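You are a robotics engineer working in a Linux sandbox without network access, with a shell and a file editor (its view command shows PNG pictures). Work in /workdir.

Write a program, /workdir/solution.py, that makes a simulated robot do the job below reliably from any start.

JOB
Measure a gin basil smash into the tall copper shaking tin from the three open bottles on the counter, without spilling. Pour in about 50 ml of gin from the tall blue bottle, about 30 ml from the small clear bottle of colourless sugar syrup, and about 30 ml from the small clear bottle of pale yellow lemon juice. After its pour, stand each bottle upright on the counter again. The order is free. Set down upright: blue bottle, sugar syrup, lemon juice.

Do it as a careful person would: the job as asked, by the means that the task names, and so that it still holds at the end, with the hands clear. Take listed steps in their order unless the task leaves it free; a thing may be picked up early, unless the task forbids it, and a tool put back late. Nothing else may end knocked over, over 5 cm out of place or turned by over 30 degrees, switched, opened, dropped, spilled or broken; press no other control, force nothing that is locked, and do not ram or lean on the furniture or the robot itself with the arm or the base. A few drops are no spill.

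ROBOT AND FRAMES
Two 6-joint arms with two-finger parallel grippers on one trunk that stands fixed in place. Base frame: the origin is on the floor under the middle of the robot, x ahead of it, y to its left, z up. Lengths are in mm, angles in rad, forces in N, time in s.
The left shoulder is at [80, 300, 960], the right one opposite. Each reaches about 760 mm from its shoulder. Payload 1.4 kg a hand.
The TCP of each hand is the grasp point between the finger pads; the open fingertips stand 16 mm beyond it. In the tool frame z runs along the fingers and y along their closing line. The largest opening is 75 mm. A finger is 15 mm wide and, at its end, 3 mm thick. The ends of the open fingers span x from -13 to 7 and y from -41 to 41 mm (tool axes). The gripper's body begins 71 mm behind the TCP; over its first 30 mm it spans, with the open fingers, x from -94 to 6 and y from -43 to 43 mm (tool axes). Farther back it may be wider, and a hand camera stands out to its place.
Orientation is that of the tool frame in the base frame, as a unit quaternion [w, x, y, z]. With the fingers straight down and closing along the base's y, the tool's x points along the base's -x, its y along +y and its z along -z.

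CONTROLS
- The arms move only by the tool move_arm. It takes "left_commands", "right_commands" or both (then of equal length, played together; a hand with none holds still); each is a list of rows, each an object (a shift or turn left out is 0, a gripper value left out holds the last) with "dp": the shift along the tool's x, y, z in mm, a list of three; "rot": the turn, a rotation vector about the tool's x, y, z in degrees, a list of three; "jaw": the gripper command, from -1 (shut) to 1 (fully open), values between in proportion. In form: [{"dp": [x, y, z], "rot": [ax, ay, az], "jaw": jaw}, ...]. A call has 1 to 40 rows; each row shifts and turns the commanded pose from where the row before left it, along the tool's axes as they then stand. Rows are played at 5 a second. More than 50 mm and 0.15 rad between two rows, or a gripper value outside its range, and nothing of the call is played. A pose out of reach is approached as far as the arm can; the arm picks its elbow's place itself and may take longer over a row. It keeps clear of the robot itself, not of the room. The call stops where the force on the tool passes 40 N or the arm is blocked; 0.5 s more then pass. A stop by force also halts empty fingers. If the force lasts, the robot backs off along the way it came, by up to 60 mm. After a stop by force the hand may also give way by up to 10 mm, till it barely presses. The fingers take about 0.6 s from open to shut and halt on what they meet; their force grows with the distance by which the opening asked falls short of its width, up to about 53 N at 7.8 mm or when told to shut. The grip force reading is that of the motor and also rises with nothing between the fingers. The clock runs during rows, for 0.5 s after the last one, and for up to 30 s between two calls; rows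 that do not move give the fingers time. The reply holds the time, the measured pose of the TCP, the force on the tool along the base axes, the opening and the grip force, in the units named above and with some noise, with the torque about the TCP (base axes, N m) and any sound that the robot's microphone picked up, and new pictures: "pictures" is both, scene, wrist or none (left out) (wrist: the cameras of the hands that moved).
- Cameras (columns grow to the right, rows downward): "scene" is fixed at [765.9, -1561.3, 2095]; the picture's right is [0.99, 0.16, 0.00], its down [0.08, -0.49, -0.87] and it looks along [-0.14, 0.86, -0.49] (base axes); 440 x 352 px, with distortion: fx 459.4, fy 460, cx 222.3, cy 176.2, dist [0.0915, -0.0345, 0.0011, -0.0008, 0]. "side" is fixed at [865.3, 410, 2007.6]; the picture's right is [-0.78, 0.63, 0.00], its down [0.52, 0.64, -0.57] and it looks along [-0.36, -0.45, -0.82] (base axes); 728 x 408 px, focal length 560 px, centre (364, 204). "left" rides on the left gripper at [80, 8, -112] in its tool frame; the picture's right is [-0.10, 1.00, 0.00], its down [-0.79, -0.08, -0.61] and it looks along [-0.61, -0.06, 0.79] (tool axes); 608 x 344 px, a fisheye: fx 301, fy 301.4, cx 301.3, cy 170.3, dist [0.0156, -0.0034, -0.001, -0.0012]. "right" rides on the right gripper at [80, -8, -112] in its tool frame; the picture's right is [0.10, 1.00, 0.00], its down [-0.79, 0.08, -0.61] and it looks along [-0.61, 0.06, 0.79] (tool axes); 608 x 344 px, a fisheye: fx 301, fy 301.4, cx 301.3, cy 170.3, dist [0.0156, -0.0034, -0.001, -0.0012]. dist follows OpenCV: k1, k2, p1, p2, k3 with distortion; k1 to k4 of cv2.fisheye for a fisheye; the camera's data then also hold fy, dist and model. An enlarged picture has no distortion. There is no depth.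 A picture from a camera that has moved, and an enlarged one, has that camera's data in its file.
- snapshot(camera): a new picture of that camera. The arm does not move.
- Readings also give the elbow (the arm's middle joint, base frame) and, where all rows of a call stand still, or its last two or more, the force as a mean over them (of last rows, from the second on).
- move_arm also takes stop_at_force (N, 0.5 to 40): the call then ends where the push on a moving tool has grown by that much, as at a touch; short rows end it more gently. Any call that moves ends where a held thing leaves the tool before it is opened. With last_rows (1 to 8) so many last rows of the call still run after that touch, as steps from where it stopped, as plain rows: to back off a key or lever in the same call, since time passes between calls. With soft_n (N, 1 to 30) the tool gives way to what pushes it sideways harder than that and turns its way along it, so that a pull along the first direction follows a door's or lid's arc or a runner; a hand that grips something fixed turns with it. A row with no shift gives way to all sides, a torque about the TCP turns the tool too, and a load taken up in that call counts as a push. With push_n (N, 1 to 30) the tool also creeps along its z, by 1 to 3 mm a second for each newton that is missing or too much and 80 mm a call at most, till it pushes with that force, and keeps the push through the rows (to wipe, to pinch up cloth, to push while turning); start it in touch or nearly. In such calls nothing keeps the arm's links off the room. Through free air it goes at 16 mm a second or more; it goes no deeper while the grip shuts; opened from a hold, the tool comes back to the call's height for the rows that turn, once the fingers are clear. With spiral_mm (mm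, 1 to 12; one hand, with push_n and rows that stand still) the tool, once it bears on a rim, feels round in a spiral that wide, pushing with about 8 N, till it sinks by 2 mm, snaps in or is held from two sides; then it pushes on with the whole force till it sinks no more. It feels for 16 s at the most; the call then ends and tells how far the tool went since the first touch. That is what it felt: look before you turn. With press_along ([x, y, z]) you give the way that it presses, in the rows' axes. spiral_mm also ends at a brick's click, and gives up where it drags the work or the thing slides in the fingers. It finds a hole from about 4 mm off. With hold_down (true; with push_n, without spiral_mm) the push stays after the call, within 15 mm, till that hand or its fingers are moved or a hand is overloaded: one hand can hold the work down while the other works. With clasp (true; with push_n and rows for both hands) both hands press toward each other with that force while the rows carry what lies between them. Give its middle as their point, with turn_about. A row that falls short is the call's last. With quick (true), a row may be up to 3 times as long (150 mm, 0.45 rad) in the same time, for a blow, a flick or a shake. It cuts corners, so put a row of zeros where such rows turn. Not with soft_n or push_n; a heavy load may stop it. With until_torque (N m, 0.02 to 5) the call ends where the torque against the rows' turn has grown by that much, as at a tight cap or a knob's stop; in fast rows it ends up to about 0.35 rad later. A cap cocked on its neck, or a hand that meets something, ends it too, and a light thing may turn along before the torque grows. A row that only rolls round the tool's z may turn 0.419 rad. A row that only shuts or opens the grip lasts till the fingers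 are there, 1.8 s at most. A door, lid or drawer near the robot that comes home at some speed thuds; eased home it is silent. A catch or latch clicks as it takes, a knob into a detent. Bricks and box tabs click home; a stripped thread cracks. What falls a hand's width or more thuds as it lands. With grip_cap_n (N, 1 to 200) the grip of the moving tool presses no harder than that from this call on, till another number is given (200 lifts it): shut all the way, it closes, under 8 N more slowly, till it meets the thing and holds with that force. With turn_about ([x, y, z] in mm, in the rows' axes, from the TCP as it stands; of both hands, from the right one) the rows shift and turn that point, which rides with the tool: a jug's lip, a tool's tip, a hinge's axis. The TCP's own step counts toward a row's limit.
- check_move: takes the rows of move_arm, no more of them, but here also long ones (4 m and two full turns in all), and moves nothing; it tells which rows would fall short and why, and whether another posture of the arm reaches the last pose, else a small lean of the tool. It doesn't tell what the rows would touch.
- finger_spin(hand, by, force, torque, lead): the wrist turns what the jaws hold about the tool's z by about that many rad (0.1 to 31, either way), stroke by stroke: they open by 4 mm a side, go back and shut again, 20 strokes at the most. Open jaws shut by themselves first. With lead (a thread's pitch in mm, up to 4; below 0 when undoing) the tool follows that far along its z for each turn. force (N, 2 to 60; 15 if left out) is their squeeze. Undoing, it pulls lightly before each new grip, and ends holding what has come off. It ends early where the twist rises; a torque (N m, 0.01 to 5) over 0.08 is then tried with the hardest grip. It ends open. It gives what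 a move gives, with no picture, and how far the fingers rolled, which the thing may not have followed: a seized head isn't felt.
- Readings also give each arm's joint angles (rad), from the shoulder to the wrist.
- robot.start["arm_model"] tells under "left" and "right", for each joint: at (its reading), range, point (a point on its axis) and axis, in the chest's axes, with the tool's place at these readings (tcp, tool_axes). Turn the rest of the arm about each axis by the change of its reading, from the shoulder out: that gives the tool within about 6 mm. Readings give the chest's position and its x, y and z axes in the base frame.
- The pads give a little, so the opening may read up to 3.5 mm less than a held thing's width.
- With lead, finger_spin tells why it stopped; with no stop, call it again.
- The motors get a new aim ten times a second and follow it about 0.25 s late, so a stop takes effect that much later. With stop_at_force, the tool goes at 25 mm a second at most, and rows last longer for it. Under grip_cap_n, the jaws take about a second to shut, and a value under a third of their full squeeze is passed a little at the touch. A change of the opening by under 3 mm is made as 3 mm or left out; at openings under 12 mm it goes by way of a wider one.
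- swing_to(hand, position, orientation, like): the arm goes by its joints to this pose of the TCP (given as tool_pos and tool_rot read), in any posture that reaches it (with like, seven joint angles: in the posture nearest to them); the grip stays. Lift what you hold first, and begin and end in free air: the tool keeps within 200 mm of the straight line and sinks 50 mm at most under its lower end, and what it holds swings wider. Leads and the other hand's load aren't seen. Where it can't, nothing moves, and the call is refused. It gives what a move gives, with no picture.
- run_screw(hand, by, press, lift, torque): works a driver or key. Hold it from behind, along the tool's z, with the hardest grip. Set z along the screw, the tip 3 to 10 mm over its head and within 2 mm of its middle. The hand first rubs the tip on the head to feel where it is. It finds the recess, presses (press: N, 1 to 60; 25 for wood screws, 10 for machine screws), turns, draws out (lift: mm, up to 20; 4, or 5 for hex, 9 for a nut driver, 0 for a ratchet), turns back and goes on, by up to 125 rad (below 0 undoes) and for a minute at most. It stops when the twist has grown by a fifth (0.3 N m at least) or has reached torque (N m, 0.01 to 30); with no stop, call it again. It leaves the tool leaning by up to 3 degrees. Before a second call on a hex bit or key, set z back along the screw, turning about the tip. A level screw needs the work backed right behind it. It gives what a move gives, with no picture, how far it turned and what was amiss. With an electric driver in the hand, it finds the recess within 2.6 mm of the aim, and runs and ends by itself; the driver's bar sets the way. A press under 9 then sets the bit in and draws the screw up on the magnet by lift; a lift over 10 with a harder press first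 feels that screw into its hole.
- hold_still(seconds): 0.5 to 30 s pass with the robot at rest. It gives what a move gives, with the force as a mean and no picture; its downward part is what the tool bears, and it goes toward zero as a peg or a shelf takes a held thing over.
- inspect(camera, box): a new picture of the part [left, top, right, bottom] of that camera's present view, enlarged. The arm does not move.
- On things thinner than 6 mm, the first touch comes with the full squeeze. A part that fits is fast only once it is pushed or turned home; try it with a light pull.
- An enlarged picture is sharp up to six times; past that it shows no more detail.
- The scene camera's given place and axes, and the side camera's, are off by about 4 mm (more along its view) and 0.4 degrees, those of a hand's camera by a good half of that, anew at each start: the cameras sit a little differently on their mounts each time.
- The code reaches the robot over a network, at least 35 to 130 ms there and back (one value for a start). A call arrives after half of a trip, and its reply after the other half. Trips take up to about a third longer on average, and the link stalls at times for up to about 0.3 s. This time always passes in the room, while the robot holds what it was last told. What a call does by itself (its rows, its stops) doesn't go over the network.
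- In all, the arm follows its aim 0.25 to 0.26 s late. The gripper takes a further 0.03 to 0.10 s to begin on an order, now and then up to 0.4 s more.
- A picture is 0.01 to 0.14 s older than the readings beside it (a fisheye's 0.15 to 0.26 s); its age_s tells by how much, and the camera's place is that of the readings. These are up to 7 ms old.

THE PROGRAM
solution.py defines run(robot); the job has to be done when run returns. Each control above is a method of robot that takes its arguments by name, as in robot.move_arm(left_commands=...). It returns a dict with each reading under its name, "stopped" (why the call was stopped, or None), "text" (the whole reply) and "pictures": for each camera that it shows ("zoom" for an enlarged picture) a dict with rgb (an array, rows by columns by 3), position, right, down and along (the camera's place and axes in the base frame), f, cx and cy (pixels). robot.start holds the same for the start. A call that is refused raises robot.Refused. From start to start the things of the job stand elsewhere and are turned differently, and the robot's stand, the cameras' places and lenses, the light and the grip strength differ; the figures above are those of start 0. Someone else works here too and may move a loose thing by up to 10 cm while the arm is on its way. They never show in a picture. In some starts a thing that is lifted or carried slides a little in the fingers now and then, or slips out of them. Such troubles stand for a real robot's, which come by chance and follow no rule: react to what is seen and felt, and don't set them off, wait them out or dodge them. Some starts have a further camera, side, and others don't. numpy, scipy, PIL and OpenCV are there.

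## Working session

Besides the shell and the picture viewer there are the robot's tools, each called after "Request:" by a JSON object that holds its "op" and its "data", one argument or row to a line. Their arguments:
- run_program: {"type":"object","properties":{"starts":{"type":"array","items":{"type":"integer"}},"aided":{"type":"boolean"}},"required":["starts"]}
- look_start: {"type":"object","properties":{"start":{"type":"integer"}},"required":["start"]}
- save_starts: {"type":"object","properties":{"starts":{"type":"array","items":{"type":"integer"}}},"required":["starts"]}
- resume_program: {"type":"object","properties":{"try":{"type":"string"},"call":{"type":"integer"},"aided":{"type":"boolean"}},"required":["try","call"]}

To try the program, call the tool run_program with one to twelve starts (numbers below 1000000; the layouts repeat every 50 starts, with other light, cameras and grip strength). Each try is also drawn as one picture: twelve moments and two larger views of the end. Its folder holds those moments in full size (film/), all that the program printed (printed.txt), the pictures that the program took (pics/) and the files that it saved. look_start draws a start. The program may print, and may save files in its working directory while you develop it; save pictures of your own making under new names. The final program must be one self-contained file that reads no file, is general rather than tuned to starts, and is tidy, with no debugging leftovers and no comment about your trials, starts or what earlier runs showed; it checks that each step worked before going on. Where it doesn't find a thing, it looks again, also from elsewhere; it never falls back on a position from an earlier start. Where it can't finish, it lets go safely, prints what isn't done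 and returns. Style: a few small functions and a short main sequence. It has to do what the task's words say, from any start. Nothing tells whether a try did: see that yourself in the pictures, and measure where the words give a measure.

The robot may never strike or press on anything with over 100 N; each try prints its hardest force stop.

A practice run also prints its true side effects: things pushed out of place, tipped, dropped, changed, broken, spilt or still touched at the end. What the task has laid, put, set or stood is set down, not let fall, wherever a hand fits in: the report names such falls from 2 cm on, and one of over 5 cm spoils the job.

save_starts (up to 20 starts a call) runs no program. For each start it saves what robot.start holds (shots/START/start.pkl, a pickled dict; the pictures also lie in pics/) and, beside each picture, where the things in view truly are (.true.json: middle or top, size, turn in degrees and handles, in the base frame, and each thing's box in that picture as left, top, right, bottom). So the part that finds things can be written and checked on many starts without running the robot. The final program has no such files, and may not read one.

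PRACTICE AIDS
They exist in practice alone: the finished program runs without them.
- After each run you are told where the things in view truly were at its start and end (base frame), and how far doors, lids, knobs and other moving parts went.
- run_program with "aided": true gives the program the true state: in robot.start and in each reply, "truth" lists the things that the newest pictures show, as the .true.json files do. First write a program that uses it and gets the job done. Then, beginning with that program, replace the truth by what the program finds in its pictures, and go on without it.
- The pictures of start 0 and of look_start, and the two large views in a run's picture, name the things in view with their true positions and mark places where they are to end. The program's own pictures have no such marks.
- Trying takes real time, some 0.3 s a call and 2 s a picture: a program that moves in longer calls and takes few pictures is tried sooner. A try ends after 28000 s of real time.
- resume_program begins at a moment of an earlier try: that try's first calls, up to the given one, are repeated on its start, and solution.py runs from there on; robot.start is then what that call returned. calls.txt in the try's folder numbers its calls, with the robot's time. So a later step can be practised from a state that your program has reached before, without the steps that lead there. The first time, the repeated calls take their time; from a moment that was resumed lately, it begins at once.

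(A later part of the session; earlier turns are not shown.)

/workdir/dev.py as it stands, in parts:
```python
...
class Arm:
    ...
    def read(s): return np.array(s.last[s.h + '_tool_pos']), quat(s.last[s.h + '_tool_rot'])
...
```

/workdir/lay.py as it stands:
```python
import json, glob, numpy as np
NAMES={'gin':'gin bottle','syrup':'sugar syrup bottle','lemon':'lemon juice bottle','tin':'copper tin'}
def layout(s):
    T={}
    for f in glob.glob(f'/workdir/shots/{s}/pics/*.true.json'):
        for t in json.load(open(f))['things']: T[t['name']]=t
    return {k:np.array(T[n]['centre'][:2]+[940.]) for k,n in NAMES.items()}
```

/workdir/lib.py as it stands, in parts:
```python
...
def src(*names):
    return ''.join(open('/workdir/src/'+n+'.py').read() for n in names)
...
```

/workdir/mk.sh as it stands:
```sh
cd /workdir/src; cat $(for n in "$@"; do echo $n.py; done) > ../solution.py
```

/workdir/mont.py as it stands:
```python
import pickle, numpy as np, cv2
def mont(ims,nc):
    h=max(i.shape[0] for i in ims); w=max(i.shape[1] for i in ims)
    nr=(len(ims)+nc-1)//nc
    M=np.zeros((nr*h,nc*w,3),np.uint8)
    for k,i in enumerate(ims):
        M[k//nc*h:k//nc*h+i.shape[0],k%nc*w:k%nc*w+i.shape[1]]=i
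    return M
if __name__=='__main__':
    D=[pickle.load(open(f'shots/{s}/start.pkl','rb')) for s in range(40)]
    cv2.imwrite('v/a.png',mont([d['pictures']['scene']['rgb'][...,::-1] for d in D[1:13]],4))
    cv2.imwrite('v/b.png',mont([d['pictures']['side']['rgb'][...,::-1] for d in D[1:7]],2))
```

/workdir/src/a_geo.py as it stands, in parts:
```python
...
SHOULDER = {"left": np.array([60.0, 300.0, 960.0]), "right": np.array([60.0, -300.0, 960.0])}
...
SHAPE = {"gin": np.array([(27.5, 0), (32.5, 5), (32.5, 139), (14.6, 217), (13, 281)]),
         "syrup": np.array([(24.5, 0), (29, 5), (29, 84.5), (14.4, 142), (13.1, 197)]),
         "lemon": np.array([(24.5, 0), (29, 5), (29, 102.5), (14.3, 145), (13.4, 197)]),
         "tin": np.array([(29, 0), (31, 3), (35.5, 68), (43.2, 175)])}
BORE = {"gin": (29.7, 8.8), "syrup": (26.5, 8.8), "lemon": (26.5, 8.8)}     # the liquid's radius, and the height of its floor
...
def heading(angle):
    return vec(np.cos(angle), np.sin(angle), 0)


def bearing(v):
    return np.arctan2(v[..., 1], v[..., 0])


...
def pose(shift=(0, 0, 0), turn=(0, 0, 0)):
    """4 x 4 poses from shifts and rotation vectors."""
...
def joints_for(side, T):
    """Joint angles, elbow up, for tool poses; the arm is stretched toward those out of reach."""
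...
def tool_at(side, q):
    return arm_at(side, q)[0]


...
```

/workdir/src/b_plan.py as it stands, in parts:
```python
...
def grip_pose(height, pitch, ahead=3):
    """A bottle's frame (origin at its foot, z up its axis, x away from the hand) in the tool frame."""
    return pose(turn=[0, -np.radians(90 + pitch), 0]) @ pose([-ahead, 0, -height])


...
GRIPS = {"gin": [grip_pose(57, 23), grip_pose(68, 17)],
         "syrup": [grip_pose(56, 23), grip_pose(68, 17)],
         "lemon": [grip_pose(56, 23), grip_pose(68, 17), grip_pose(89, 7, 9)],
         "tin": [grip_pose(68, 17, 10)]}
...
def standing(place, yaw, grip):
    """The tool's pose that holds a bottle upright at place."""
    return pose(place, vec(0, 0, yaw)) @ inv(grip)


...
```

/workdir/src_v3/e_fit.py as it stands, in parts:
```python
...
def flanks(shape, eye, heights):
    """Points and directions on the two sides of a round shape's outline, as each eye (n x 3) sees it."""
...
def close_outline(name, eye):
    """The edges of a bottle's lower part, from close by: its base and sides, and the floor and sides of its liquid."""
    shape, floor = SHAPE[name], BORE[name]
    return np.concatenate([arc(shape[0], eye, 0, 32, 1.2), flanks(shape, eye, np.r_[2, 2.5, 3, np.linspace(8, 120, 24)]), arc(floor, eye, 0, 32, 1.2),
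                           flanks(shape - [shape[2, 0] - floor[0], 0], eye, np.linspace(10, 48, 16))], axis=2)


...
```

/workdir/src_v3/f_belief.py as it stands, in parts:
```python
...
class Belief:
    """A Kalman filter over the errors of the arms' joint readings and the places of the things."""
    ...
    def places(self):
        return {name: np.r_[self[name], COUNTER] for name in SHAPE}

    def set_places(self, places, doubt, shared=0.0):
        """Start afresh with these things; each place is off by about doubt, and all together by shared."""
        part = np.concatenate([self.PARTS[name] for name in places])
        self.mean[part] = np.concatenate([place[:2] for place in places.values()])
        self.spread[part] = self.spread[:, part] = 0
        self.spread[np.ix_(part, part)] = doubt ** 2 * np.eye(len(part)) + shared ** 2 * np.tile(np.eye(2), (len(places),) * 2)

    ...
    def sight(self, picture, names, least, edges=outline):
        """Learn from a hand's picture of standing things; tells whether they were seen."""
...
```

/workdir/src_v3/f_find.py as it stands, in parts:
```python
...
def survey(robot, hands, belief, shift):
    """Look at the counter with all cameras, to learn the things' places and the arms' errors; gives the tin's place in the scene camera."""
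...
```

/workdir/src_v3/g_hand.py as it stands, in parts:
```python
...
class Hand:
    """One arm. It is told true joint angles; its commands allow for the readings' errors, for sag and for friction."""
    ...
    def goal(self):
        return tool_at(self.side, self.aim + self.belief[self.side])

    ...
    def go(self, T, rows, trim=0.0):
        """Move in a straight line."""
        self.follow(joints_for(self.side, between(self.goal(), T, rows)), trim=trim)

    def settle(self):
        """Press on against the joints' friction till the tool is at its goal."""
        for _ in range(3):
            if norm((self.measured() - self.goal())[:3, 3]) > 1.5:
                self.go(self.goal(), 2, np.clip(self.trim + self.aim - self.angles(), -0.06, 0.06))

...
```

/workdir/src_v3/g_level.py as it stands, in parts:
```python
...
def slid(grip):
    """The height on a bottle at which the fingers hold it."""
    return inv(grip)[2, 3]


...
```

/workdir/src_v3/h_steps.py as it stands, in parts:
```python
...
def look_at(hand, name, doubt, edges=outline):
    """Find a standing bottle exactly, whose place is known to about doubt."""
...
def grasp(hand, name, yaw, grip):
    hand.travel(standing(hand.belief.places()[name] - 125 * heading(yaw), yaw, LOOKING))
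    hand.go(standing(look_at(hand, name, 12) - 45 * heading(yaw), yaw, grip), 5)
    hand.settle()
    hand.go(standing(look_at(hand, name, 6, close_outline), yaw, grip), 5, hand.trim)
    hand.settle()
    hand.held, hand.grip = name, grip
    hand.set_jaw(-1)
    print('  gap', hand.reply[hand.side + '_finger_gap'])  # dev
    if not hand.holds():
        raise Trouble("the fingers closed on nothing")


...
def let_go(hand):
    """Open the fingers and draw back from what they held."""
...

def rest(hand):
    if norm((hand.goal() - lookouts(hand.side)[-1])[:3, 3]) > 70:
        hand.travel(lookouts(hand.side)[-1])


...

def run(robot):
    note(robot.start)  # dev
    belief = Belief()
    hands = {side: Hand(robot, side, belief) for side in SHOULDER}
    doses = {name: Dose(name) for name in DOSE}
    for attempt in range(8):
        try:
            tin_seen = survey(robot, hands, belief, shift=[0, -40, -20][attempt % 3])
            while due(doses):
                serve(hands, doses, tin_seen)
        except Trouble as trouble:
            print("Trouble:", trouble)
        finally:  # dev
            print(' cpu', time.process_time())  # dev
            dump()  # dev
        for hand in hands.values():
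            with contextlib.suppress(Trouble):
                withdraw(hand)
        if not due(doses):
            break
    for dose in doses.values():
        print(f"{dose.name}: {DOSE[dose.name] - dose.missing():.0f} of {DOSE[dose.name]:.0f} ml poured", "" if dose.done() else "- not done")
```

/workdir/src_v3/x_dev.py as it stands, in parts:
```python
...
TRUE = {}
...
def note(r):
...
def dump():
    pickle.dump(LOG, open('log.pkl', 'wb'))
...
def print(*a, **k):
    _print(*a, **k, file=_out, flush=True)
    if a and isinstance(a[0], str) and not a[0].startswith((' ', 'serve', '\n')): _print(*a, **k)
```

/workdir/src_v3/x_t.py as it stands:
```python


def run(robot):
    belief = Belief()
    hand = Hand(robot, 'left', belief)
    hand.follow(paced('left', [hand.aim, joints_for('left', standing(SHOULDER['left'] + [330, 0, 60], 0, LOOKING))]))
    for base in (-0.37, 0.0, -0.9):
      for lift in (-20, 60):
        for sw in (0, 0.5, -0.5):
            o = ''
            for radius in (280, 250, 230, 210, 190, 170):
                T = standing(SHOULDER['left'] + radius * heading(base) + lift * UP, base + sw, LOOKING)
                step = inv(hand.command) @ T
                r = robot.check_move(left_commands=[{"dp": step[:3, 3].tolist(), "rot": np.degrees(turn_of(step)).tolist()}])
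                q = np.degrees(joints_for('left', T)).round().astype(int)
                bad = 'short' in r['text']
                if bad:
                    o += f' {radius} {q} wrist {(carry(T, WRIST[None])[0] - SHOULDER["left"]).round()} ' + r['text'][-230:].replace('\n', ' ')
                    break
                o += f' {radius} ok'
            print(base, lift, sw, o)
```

```bash
cd /workdir; cat > t34.py <<'EOF'
from lib import *
exec(src('a_geo','b_plan'))
from lay import *
P=layout(0); tin=P['tin']; print(P)
for side in SHOULDER:
  for g in (GRIPS['lemon'][1],GRIPS['lemon'][2],grip_pose(100,0,9)):
    for sw in (0,.2):
      yaw=bearing(P['lemon']-SHOULDER[side])+sw
      T=standing(P['lemon'],yaw,g); q=joints_for(side,T)
      print(side,norm((P['lemon']-SHOULDER[side])[:2]).round(),np.degrees(q),norm((tool_at(side,q)-T)[:3,3]).round(1), np.degrees(joints_for(side,standing(P['lemon']-125*heading(yaw),yaw,g))))
for s in range(40):
    P=layout(s); print(s,[int(min(norm((P[n]-SHOULDER[side])[:2]) for side in SHOULDER)) for n in P],end='; ')
EOF
python3 t34.py; cat t29.py | head -30
```

```text
{'gin': array([490.,   4., 940.]), 'syrup': array([ 526., -210.,  940.]), 'lemon': array([759.,  20., 940.]), 'tin': array([633.,  29., 940.])}
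left 753.0 [-21.8  67.2  25.3  14.5  90.   -0. ] 29.6 [-21.8  34.2  82.8 -10.   90.   -0. ]
left 753.0 [-24.5  67.3  25.3  15.   76.5  -4.2] 33.3 [-28.   36.1  79.5  -7.8  73.1  -5.3]
left 753.0 [-21.8  68.8  25.3   3.   90.    0. ] 14.6 [-21.8  33.1  88.9 -25.   90.   -0. ]
left 753.0 [-24.7  68.9  25.3   3.1  75.8  -1.8] 18.3 [-28.3  35.   85.8 -23.4  72.2  -2.3]
left 753.0 [-21.8  70.5  25.3  -5.8  90.   -0. ] 3.1 [-21.8  33.   93.4 -36.4  90.    0. ]
left 753.0 [-24.8  70.6  25.3  -5.9  75.6   0. ] 6.9 [-28.5  34.9  90.4 -35.3  71.8   0. ]
right 769.0 [24.6 67.7 25.3 14.1 90.  -0. ] 44.7 [24.6 37.9 76.8 -7.7 90.  -0. ]
right 769.0 [22.  67.7 25.3 14.5 76.6 -4.2] 48.4 [18.6 39.9 73.2 -5.4 73.3 -5.3]
right 769.0 [24.6 69.2 25.3  2.5 90.   0. ] 29.8 [ 24.6  36.6  83.3 -22.9  90.   -0. ]
right 769.0 [21.8 69.3 25.3  2.7 75.9 -1.8] 33.5 [ 18.3  38.5  80.1 -21.2  72.4  -2.2]
right 769.0 [24.6 70.9 25.3 -6.2 90.   0. ] 18.4 [ 24.6  36.3  88.1 -34.4  90.    0. ]
right 769.0 [21.7 71.  25.3 -6.3 75.6  0. ] 22.2 [ 18.1  38.2  84.9 -33.1  72.    0. ]
0 [522, 474, 752, 633]; 1 [445, 466, 515, 599]; 2 [495, 470, 494, 669]; 3 [429, 536, 466, 561]; 4 [467, 656, 627, 572]; 5 [487, 475, 585, 644]; 6 [410, 476, 659, 694]; 7 [455, 488, 615, 610]; 8 [464, 629, 539, 691]; 9 [454, 499, 565, 669]; 10 [552, 550, 575, 561]; 11 [475, 471, 423, 599]; 12 [450, 593, 594, 707]; 13 [379, 561, 497, 489]; 14 [602, 529, 507, 708]; 15 [458, 399, 525, 639]; 16 [435, 385, 578, 663]; 17 [444, 680, 698, 542]; 18 [475, 651, 514, 621]; 19 [441, 677, 576, 711]; 20 [463, 488, 642, 578]; 21 [326, 606, 415, 632]; 22 [480, 549, 457, 673]; 23 [519, 594, 639, 611]; 24 [458, 481, 498, 679]; 25 [484, 573, 605, 600]; 26 [511, 619, 563, 656]; 27 [451, 476, 521, 643]; 28 [472, 448, 527, 636]; 29 [567, 552, 525, 663]; 30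 [440, 602, 529, 652]; 31 [416, 601, 555, 622]; 32 [441, 480, 599, 696]; 33 [513, 466, 545, 693]; 34 [391, 462, 597, 657]; 35 [460, 447, 484, 652]; 36 [418, 590, 669, 658]; 37 [496, 521, 465, 664]; 38 [415, 442, 522, 644]; 39 [440, 471, 549, 660]; from lib import *
import re
exec(src('a_geo','b_plan'))
h=src('h_steps'); exec(h[h.index('SLUGGISH ='):h.index('class Dose')])
for f in sorted(sum([glob.glob('/workdir/runs/'+p+'/dev.txt') for p in sys.argv[1:]],[])):
    D={}; lv=[]; grip=0
    for l in open(f):
        w=l.split()
        if l.startswith('serve'): cur=(w[1],w[2]); grip+=1
        if l.startswith('  level'):
            g=re.findall(r'\[(.*?)\]',l); lv.append((float(g[0].split()[2]),[float(x) for x in g[1].split()]))
        if l.startswith('   tin'): at=(cur,grip,lv[-1],len(lv))
        if l.startswith('  TIP'):
            v,o,g=float(w[3]),float(w[5]),float(w[9])
            D.setdefault(at[0],[]).append((at[1],at[2][0],lv[at[3]][0],at[2][1],g,o+np.degrees(tilt_for(w[1],v,0)-tilt_for(w[1],v,max(g,.3)))))
    for k,v in D.items():
        if np.ptp([x[1] for x in v]+[x[2] for x in v])>4 or len({x[0] for x in v})>1:
            print(f.split('/')[-2],*k,' '.join('g%d@%.0f-%.0f r%.1f %s%.1f |'%(x[0],x[1],x[2],x[3][0],'>' if x[4]<2.5 else '',x[5]) for x in v))
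```

```bash
cd /workdir; diff src_v2/a_geo.py src/a_geo.py; grep -n -A8 "^def grip_pose" src_v1/*.py src_v2/b_plan.py | cut -c1-200; ls -lt t2*.py | head; cat t28.py t27.py | cut -c1-220
```

```text
19c19
<          "tin": np.array([(29, 0), (31, 3), (38.4, 110), (43.2, 175)])}
---
>          "tin": np.array([(29, 0), (31, 3), (35.5, 68), (43.2, 175)])}
src_v1/b_plan.py:5:def grip_pose(height, pitch):
src_v1/b_plan.py-6-    """A bottle's frame (origin at its foot, z up its axis, x away from the hand) in the tool frame."""
src_v1/b_plan.py-7-    return pose(turn=[0, -np.radians(90 + pitch), 0]) @ pose([-3, 0, -height])
src_v1/b_plan.py-8-
src_v1/b_plan.py-9-
src_v1/b_plan.py-10-GRIP = {"gin": grip_pose(98, 19), "syrup": grip_pose(64, 19), "lemon": grip_pose(68, 19)}
src_v1/b_plan.py-11-LOOKING = grip_pose(78, 23)          # like a grip, but farther from the counter
src_v1/b_plan.py-12-
src_v1/b_plan.py-13-
--
src_v2/b_plan.py:5:def grip_pose(height, pitch, ahead=3):
src_v2/b_plan.py-6-    """A bottle's frame (origin at its foot, z up its axis, x away from the hand) in the tool frame."""
src_v2/b_plan.py-7-    return pose(turn=[0, -np.radians(90 + pitch), 0]) @ pose([-ahead, 0, -height])
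src_v2/b_plan.py-8-
src_v2/b_plan.py-9-
src_v2/b_plan.py-10-# The best grips come first; the later ones reach farther.
src_v2/b_plan.py-11-GRIPS = {"gin": [grip_pose(57, 23), grip_pose(68, 17)],
src_v2/b_plan.py-12-         "syrup": [grip_pose(56, 23), grip_pose(68, 17)],
src_v2/b_plan.py-13-         "lemon": [grip_pose(56, 23), grip_pose(68, 17), grip_pose(89, 7, 9)]}
-rw-r--r-- 1 agent agent 1746 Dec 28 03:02 t20.py
-rw-r--r-- 1 agent agent 1043 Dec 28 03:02 t29.py
-rw-r--r-- 1 agent agent 1447 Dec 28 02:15 t28.py
-rw-r--r-- 1 agent agent 1464 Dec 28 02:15 t27.py
-rw-r--r-- 1 agent agent 1098 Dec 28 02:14 t26.py
-rw-r--r-- 1 agent agent  954 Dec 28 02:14 t25.py
-rw-r--r-- 1 agent agent  621 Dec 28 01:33 t24.py
-rw-r--r-- 1 agent agent 2227 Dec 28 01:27 t23.py
-rw-r--r-- 1 agent agent 1031 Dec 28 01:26 t22.py
-rw-r--r-- 1 agent agent  902 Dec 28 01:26 t21.py
from lib import *
exec(src('a_geo','b_plan'))
h=src('h_steps'); exec(h[h.index('SLUGGISH ='):h.index('class Dose')])
rng=np.random.default_rng(0)
TT=np.radians(np.arange(105,60,-.25)); RET={n:retained(n,TT) for n in DOSE}
def tf(n,v,a,S=60):
    ex=(a+np.sqrt(a*a+4*a*S))/2; return np.interp(v-ex,RET[n],TT)
def sim(n,k,c,thr,head,gain=1,N=6000):
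    out=[];tips=[]
    for _ in range(N):
        v0=rng.uniform(150,250) if n=='gin' else rng.uniform(85,130); v=v0
        mu,sd={'gin':(-1.2,.8),'syrup':(2.3,.6),'lemon':(1.6,.45)}[n]
        true=np.radians(rng.normal(mu,sd)); off=np.radians(head)
        rd=lambda: v+rng.standard_t(4)*.7
        full=vol=rd(); t=0
        while DOSE[n]-(full-vol)>=thr*DOSE[n] and t<14:
            tilt=tf(n,vol,k*(DOSE[n]-(full-vol))+c)+off
            eff=tilt-true-np.radians(rng.standard_t(4)*.13); ex=max(v-np.interp(-eff,-TT,RET[n]),0); v-=ex*ex/(ex+60)
            new=rd(); o=tilt-tf(n,vol,max(vol-new,.3)); off=min(o,off+gain*(o-off)); vol=new; t+=1
        out.append(v0-v); tips.append(t)
    e=np.array(out)-DOSE[n]
    print(n,k,c,thr,head,gain,'mean %.1f sd %.1f'%(e.mean(),e.std()),'p>10%% %.3f p>15%% %.3f p>20%% %.3f'%tuple((abs(e)>x*DOSE[n]).mean() for x in (.1,.15,.2)),'tips %.1f'%np.mean(tips))

for n,heads in (('gin',(-1.8,-2.2)),('lemon',(1.2,1.5)),('syrup',(1.7,2))):
 for head in heads:
  for k,c,thr in ((.55,1.5,.06),(.5,1,.06),):
    for gain in (.8,.6): sim(n,k,c,thr,head,gain)
from lib import *
exec(src('a_geo','b_plan'))
h=src('h_steps'); exec(h[h.index('SLUGGISH ='):h.index('class Dose')])
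rng=np.random.default_rng(0)
TT=np.radians(np.arange(105,60,-.25)); RET={n:retained(n,TT) for n in DOSE}
def tf(n,v,a,S=60):
    ex=(a+np.sqrt(a*a+4*a*S))/2; return np.interp(v-ex,RET[n],TT)
def sim(n,k,c,thr,head,gain=1,N=3000):
    out=[];tips=[]
    for _ in range(N):
        v0=rng.uniform(150,250) if n=='gin' else rng.uniform(85,130); v=v0
        mu,sd={'gin':(-1.2,.8),'syrup':(2.3,.6),'lemon':(1.6,.45)}[n]
        true=np.radians(rng.normal(mu,sd)); off=np.radians(head)
        rd=lambda: v+rng.standard_t(4)*.7
        full=vol=rd(); t=0
        while DOSE[n]-(full-vol)>=thr*DOSE[n] and t<14:
            tilt=tf(n,vol,k*(DOSE[n]-(full-vol))+c)+off
            eff=tilt-true-np.radians(rng.standard_t(4)*.13); ex=max(v-np.interp(-eff,-TT,RET[n]),0); v-=ex*ex/(ex+60)
            new=rd(); o=tilt-tf(n,vol,max(vol-new,.3)); off=o if t==0 else off+gain*(o-off); vol=new; t+=1
        out.append(v0-v); tips.append(t)
    e=np.array(out)-DOSE[n]
    print(n,k,c,thr,head,gain,'mean %.1f sd %.1f'%(e.mean(),e.std()),'p>10%% %.3f p>15%% %.3f p>20%% %.3f'%tuple((abs(e)>x*DOSE[n]).mean() for x in (.1,.15,.2)),'tips %.1f'%np.mean(tips))
for n,head in (('gin',-1.5),('lemon',1.2),('syrup',1.7)):
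  for k,c,thr in ((.55,1.5,.06),(.55,1.5,.08),(.5,1,.06),(.5,.5,.06),(.45,1,.06),(.45,1,.05)):
    for gain in (1,.6): sim(n,k,c,thr,head,gain)
```

```bash
cd /workdir; grep -h "^serve" runs/0[3-4]*/dev.txt | awk '{print $2,$5}' | sort | uniq -c; grep -l "^serve lemon [a-z]* -[0-9]* 89" runs/*/dev.txt; python3 - <<'EOF'
import pickle,numpy as np
s=pickle.load(open('/workdir/shots/0/start.pkl','rb'))
m=s['arm_model']['left']
for k,v in m.items(): print(k,v)
EOF
```

```text
    178 gin 57
     83 lemon 56
      2 lemon 68
     82 syrup 56
at [-0.00506, 0.0836, 0.0, 1.52507, 1.52716, 1.56399, -0.00454]
range [[-2.58309, 3.01942], [-1.53589, 2.05949], [0.0, 0.0], [0.03491, 3.05433], [-1.53589, 1.53589], [0.03491, 3.10669], [-2.05949, 2.05949]]
point [[60.0, 300.0, -40.9], [80.0, 300.1, 0.0], [80.0, 300.1, 0.0], [102.1, 300.2, 263.1], [349.2, 301.5, 313.8], [389.1, 301.7, 240.0], [349.8, 301.3, 204.5]]
axis [[0.0, 0.0, -1.0], [-0.0051, 1.0, 0.0], [0.0, 0.0, 0.0], [-0.0051, 1.0, 0.0], [-0.0051, 1.0, 0.0], [1.0, 0.0051, 0.0057], [-0.0057, 0.0068, 1.0]]
slides [False, False, False, False, False, False, False]
tcp [306.5, 300.3, 73.2]
tool_axes [[-1.0, -0.0005, -0.0057], [-0.0005, 1.0, -0.0068], [0.0057, -0.0068, -1.0]]
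```

```bash
cd /workdir; python3 - <<'EOF'
p='src/b_plan.py'; s=open(p).read()
old=s[s.index('# The best grips come first'):s.index('LOOKING =')]
new='''# The best grips come first; the later ones reach farther.
GRIPS = {"gin": [grip_pose(57, 23), grip_pose(68, 17)],
         "syrup": [grip_pose(56, 23), grip_pose(68, 17), grip_pose(78, 12, -4)],
         "lemon": [grip_pose(56, 23), grip_pose(68, 17), grip_pose(93, 4.5, -6)],
         "tin": [grip_pose(68, 17, -8)]}
'''
s=s.replace(old,new).replace('ahead=3','depth=3').replace('pose([-ahead,','pose([-depth,')
open(p,'w').write(s)
p='src/d_cam.py'; s=open(p).read()
s=s.replace('''    """The edges of a bottle's lower part, from close by: its base and sides, and the floor and sides of its liquid."""
    shape, floor = SHAPE[name], BORE[name]
''','''    """The edges of a thing's lower part, from close by: its base and sides, and the floor and sides of any liquid in sight."""
    shape, floor = SHAPE[name], BORE.get(name, SHAPE[name][1])
''').replace("flanks(shape - [shape[2, 0] - floor[0], 0]","flanks(shape - [shape[1, 0] - floor[0], 0]")
open(p,'w').write(s)
p='src/h_steps.py'; s=open(p).read()
s=s.replace('''    hand.go(standing(look_at(hand, name, 12) - 45 * heading(yaw), yaw, grip), 5)
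''','''    hand.go(standing(look_at(hand, name, 12) - 45 * heading(yaw), yaw, grip if slid(grip) < 70 else GRIPS[name][1]), 5)
''')
s=s.replace('''def rest(hand):''','''def slide_tin(hand, yaw, shift):
    """Move the tin along the counter, without lifting it."""
    grasp(hand, "tin", yaw, GRIPS["tin"][0])
    hand.belief.set_places({"tin": hand.belief.places()["tin"] + shift}, 10)
    hand.go(pose(shift) @ hand.goal(), 20, hand.trim)
    hand.settle()
    let_go(hand)


def rest(hand):''')
open(p,'w').write(s)
open('src/x_t.py','w').write('''

def run(robot):
    note(robot.start)
    belief = Belief()
    hands = {side: Hand(robot, side, belief) for side in SHOULDER}
    try:
        survey(robot, hands, belief, 0)
        h = hands['left']
        slide_tin(h, bearing(belief.places()['tin'] - SHOULDER['left']) - np.radians(27), np.array([-10, 70, 0.]))
        look_at(h, 'tin', 10)
        print('tin', TRUE['tin'])
        rest(h)
    finally:
        dump()
''')
EOF
sh mk.sh a_geo b_plan d_cam e_fit f_belief f_find g_hand g_level h_steps x_dev x_t; python3 t34.py | head -14
```

```text
{'gin': array([490.,   4., 940.]), 'syrup': array([ 526., -210.,  940.]), 'lemon': array([759.,  20., 940.]), 'tin': array([633.,  29., 940.])}
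left 753.0 [-21.8  67.2  25.3  14.5  90.   -0. ] 29.6 [-21.8  34.2  82.8 -10.   90.   -0. ]
left 753.0 [-24.5  67.3  25.3  15.   76.5  -4.2] 33.3 [-28.   36.1  79.5  -7.8  73.1  -5.3]
left 753.0 [-21.8  65.3  32.6  -3.5  90.   -0. ] 0.0 [-21.8  29.9  95.6 -30.9  90.   -0. ]
left 753.0 [-25.1  68.8  25.6   0.2  75.3  -1.2] 0.0 [-29.   31.8  92.5 -29.5  71.5  -1.5]
left 753.0 [-21.8  70.5  25.3  -5.8  90.   -0. ] 3.1 [-21.8  33.   93.4 -36.4  90.    0. ]
left 753.0 [-24.8  70.6  25.3  -5.9  75.6   0. ] 6.9 [-28.5  34.9  90.4 -35.3  71.8   0. ]
right 769.0 [24.6 67.7 25.3 14.1 90.  -0. ] 44.7 [24.6 37.9 76.8 -7.7 90.  -0. ]
right 769.0 [22.  67.7 25.3 14.5 76.6 -4.2] 48.4 [18.6 39.9 73.2 -5.4 73.3 -5.3]
right 769.0 [24.6 69.4 25.3 -0.1 90.   0. ] 10.8 [ 24.6  33.1  90.4 -29.   90.    0. ]
right 769.0 [21.4 69.5 25.3 -0.1 75.4 -1.2] 15.0 [ 17.7  35.1  87.1 -27.5  71.7  -1.5]
right 769.0 [24.6 70.9 25.3 -6.2 90.   0. ] 18.4 [ 24.6  36.3  88.1 -34.4  90.    0. ]
right 769.0 [21.7 71.  25.3 -6.3 75.6  0. ] 22.2 [ 18.1  38.2  84.9 -33.1  72.    0. ]
0 [522, 474, 752, 633]; 1 [445, 466, 515, 599]; 2 [495, 470, 494, 669]; 3 [429, 536, 466, 561]; 4 [467, 656, 627, 572]; 5 [487, 475, 585, 644]; 6 [410, 476, 659, 694]; 7 [455, 488, 615, 610]; 8 [464, 629, 539, 691]; 9 [454, 499, 565, 669]; 10 [552, 550, 575, 561]; 11 [475, 471, 423, 599]; 12 [450, 593, 594, 707]; 13 [379, 561, 497, 489]; 14 [602, 529, 507, 708]; 15 [458, 399, 525, 639]; 16 [435, 385, 578, 663]; 17 [444, 680, 698, 542]; 18 [475, 651, 514, 621]; 19 [441, 677, 576, 711]; 20 [463, 488, 642, 578]; 21 [326, 606, 415, 632]; 22 [480, 549, 457, 673]; 23 [519, 594, 639, 611]; 24 [458, 481, 498, 679]; 25 [484, 573, 605, 600]; 26 [511, 619, 563, 656]; 27 [451, 476, 521, 643]; 28 [472, 448, 527, 636]; 29 [567, 552, 525, 663]; 30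 [440, 602, 529, 652]; 31 [416, 601, 555, 622]; 32 [441, 480, 599, 696]; 33 [513, 466, 545, 693]; 34 [391, 462, 597, 657]; 35 [460, 447, 484, 652]; 36 [418, 590, 669, 658]; 37 [496, 521, 465, 664]; 38 [415, 442, 522, 644]; 39 [440, 471, 549, 660]; 
```

Request:
{"op": "run_program", "data": {
  "starts": [0],
  "aided": true
}}

```text
start 0: the program crashed; ended at 68 s after 28 calls; force stops 0; side effects: none; picture: runs/048_start0/film.png
truly, at the start (base frame, mm): gin bottle middle [490.0, 4.0, 1080.0], turned -100.0 degrees; copper tin middle [633.0, 29.0, 1028.0], turned -15.0 degrees; mixing counter top [740.0, -600.0, 940.0], turned -90.0 degrees; sugar syrup bottle middle [526.0, -210.0, 1038.0], turned 37.0 degrees; lemon juice bottle middle [759.0, 20.0, 1038.0], turned -31.0 degrees; lemon juicer middle [740.0, 280.0, 973.0], turned -90.0 degrees
truly, at the end (base frame, mm): gin bottle middle [490.0, 4.0, 1080.0], turned -100.0 degrees; copper tin middle [633.0, 29.0, 1028.0], turned -15.0 degrees; mixing counter top [740.0, -600.0, 940.0], turned -90.0 degrees; sugar syrup bottle middle [526.0, -210.0, 1038.0], turned 37.0 degrees; lemon juice bottle middle [759.0, 20.0, 1038.0], turned -31.0 degrees; lemon juice bottle cap middle [800.0, 100.0, 955.0], turned -90.0 degrees; lemon juicer middle [740.0, 280.0, 973.0], turned -90.0 degrees; mixing glass middle [840.0, -75.0, 1014.0], turned -90.0 degrees; lemon half middle [870.0, 235.0, 960.0], turned -90.0 degrees; tasting glass middle [940.0, 45.0, 970.0], turned -90.0 degrees; gin bottle cap middle [840.0, -200.0, 958.0], turned -90.0 degrees; lemon half middle [890.0, 320.0, 960.0], turned -90.0 degrees; sugar syrup bottle cap middle [780.0, -270.0, 958.0], turned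 -90.0 degrees; top counter drawer middle [941.0, 190.0, 770.0], slid to 0.0 (shut 0.0, open 400.0)
truly, parts that move: top counter drawer slides from 0 (shut) to 400 (open) mm: 0 at the start, 0 to 0 on the way, 0 at the end
Traceback (most recent call last):
  File "solution.py", line 1092, in run
    slide_tin(h, bearing(belief.places()['tin'] - SHOULDER['left']) - np.radians(27), np.array([-10, 70, 0.]))
    ~~~~~~~~~^^^^^^^^^^^^^^^^^^^^^^^^^^^^^^^^^^^^^^^^^^^^^^^^^^^^^^^^^^^^^^^^^^^^^^^^^^^^^^^^^^^^^^^^^^^^^^^^^
  File "solution.py", line 890, in slide_tin
    grasp(hand, "tin", yaw, GRIPS["tin"][0])
    ~~~~~^^^^^^^^^^^^^^^^^^^^^^^^^^^^^^^^^^^
  File "solution.py", line 840, in grasp
    hand.go(standing(look_at(hand, name, 6, close_outline), yaw, grip), 5, hand.trim)
                     ~~~~~~~^^^^^^^^^^^^^^^^^^^^^^^^^^^^^^
  File "solution.py", line 828, in look_at
    seen = hand.belief.sight(picture, [name], 0.28, edges)
  File "solution.py", line 511, in sight
    x, score, weight = fit(edge_maps(picture, np.clip(3.5 * zoom, 3, 9)), zoom, draw, 26)
                       ~~~^^^^^^^^^^^^^^^^^^^^^^^^^^^^^^^^^^^^^^^^^^^^^^^^^^^^^^^^^^^^^^^
  File "solution.py", line 442, in fit
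    across = linear(np.zeros(size), np.eye(size))[2]
             ~~~~~~^^^^^^^^^^^^^^^^^^^^^^^^^^^^^^
  File "solution.py", line 438, in linear
    marks = draw(x + 0.01 * np.r_[np.zeros((1, size)), basis])
  File "solution.py", line 509, in draw
    return np.hstack([trace(picture, name, inv(tool) @ pose(vec(*states[:, self.PARTS[name]].T, COUNTER)), edges) for name in names])
                      ~~~~~^^^^^^^^^^^^^^^^^^^^^^^^^^^^^^^^^^^^^^^^^^^^^^^^^^^^^^^^^^^^^^^^^^^^^^^^^^^^^^^^^^^^^^
  File "solution.py", line 424, in trace
    points, directions = edges(name, carry(inv(T), np.array([picture["position"]]))[:, 0])
                         ~~~~~^^^^^^^^^^^^^^^^^^^^^^^^^^^^^^^^^^^^^^^^^^^^^^^^^^^^^^^^^^^^
  File "solution.py", line 391, in close_outline
    shape, floor = SHAPE[name], BORE[name]
                                ~~~~^^^^^^
KeyError: 'tin'
```

```bash
cd /workdir; python3 - <<'EOF'
p='src/e_fit.py'; s=open(p).read()
a='''    """The edges of a bottle's lower part, from close by: its base and sides, and the floor and sides of its liquid."""
    shape, floor = SHAPE[name], BORE[name]
'''
assert a in s
s=s.replace(a,'''    """The edges of a thing's lower part, from close by: its base and sides, and the floor and sides of any liquid in sight."""
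    shape, floor = SHAPE[name], BORE.get(name, SHAPE[name][1])
''').replace("flanks(shape - [shape[2, 0] - floor[0], 0]","flanks(shape - [shape[1, 0] - floor[0], 0]")
open(p,'w').write(s)
EOF
sh mk.sh a_geo b_plan d_cam e_fit f_belief f_find g_hand g_level h_steps x_dev x_t; wc -l solution.py
```

```text
1097 solution.py
```

Request:
{"op": "run_program", "data": {
  "starts": [0],
  "aided": true
}}

```text
start 0: the program ran to its end; ended at 92 s after 41 calls; force stops 0; side effects: tall copper tin was pushed out of place; picture: runs/049_start0/film.png
truly, at the start (base frame, mm): gin bottle middle [490.0, 4.0, 1080.0], turned -100.0 degrees; copper tin middle [633.0, 29.0, 1028.0], turned -15.0 degrees; mixing counter top [740.0, -600.0, 940.0], turned -90.0 degrees; sugar syrup bottle middle [526.0, -210.0, 1038.0], turned 37.0 degrees; lemon juice bottle middle [759.0, 20.0, 1038.0], turned -31.0 degrees; lemon juicer middle [740.0, 280.0, 973.0], turned -90.0 degrees
truly, at the end (base frame, mm): gin bottle middle [490.0, 4.0, 1080.0], turned -100.0 degrees; copper tin middle [624.0, 95.0, 1028.0], turned -13.0 degrees; mixing counter top [740.0, -600.0, 940.0], turned -90.0 degrees; sugar syrup bottle middle [526.0, -210.0, 1038.0], turned 37.0 degrees; lemon juice bottle middle [759.0, 20.0, 1038.0], turned -31.0 degrees
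truly, parts that move: top counter drawer slides from 0 (shut) to 400 (open) mm: 0 at the start, 0 to 0 on the way, 0 at the end
tin {'name': 'copper tin', 'centre': [624.0, 95.0, 1028.0], 'size': [88.0, 84.0, 175.0], 'yaw': -13.0, 'tilt': 0, 'foot_top_z': [940.0, 1115.0]}
```

```bash
cd /workdir; tail -12 runs/049_start0/dev.txt
```

```text
   sight left ['gin', 'tin', 'lemon', 'syrup'] 0.25 |x| 2.3
   sight right ['gin', 'tin', 'lemon', 'syrup'] 0.30 |x| 1.9
   sight right ['gin', 'tin', 'lemon', 'syrup'] 0.30 |x| 2.0
  errors {'gin': array([ 5.6, -2. ]), 'syrup': array([ 3.2, -3.7]), 'lemon': array([ 7. , -1.9]), 'tin': array([ 4.8, -2.2])} [ 0.9  2.7 -2.6  3.4  0.2 -0.8 -1.  -2.9  2.3 -3.6 -1.6  0.5]
   sight left ['tin'] 0.56 |x| 1.0
  look tin left [-4.1  6.7] err [0.7 4.4] [ 0.9  2.6 -2.7  3.4  0.2 -0.7]
   sight left ['tin'] 0.53 |x| 2.2
  look tin left [-4.   3.8] err [-3.3  8.3] [ 0.5  2.9 -3.2  3.7 -0.1 -1. ]
  gap 72.0
   sight left ['tin'] 0.57 |x| 1.4
  look tin left [ 3.8 -4.8] err [-0.5  7.4] [ 0.6  2.8 -3.1  3.7 -0.  -1.1]
tin {'name': 'copper tin', 'centre': [624.0, 95.0, 1028.0], 'size': [88.0, 84.0, 175.0], 'yaw': -13.0, 'tilt': 0, 'foot_top_z': [940.0, 1115.0]}
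```

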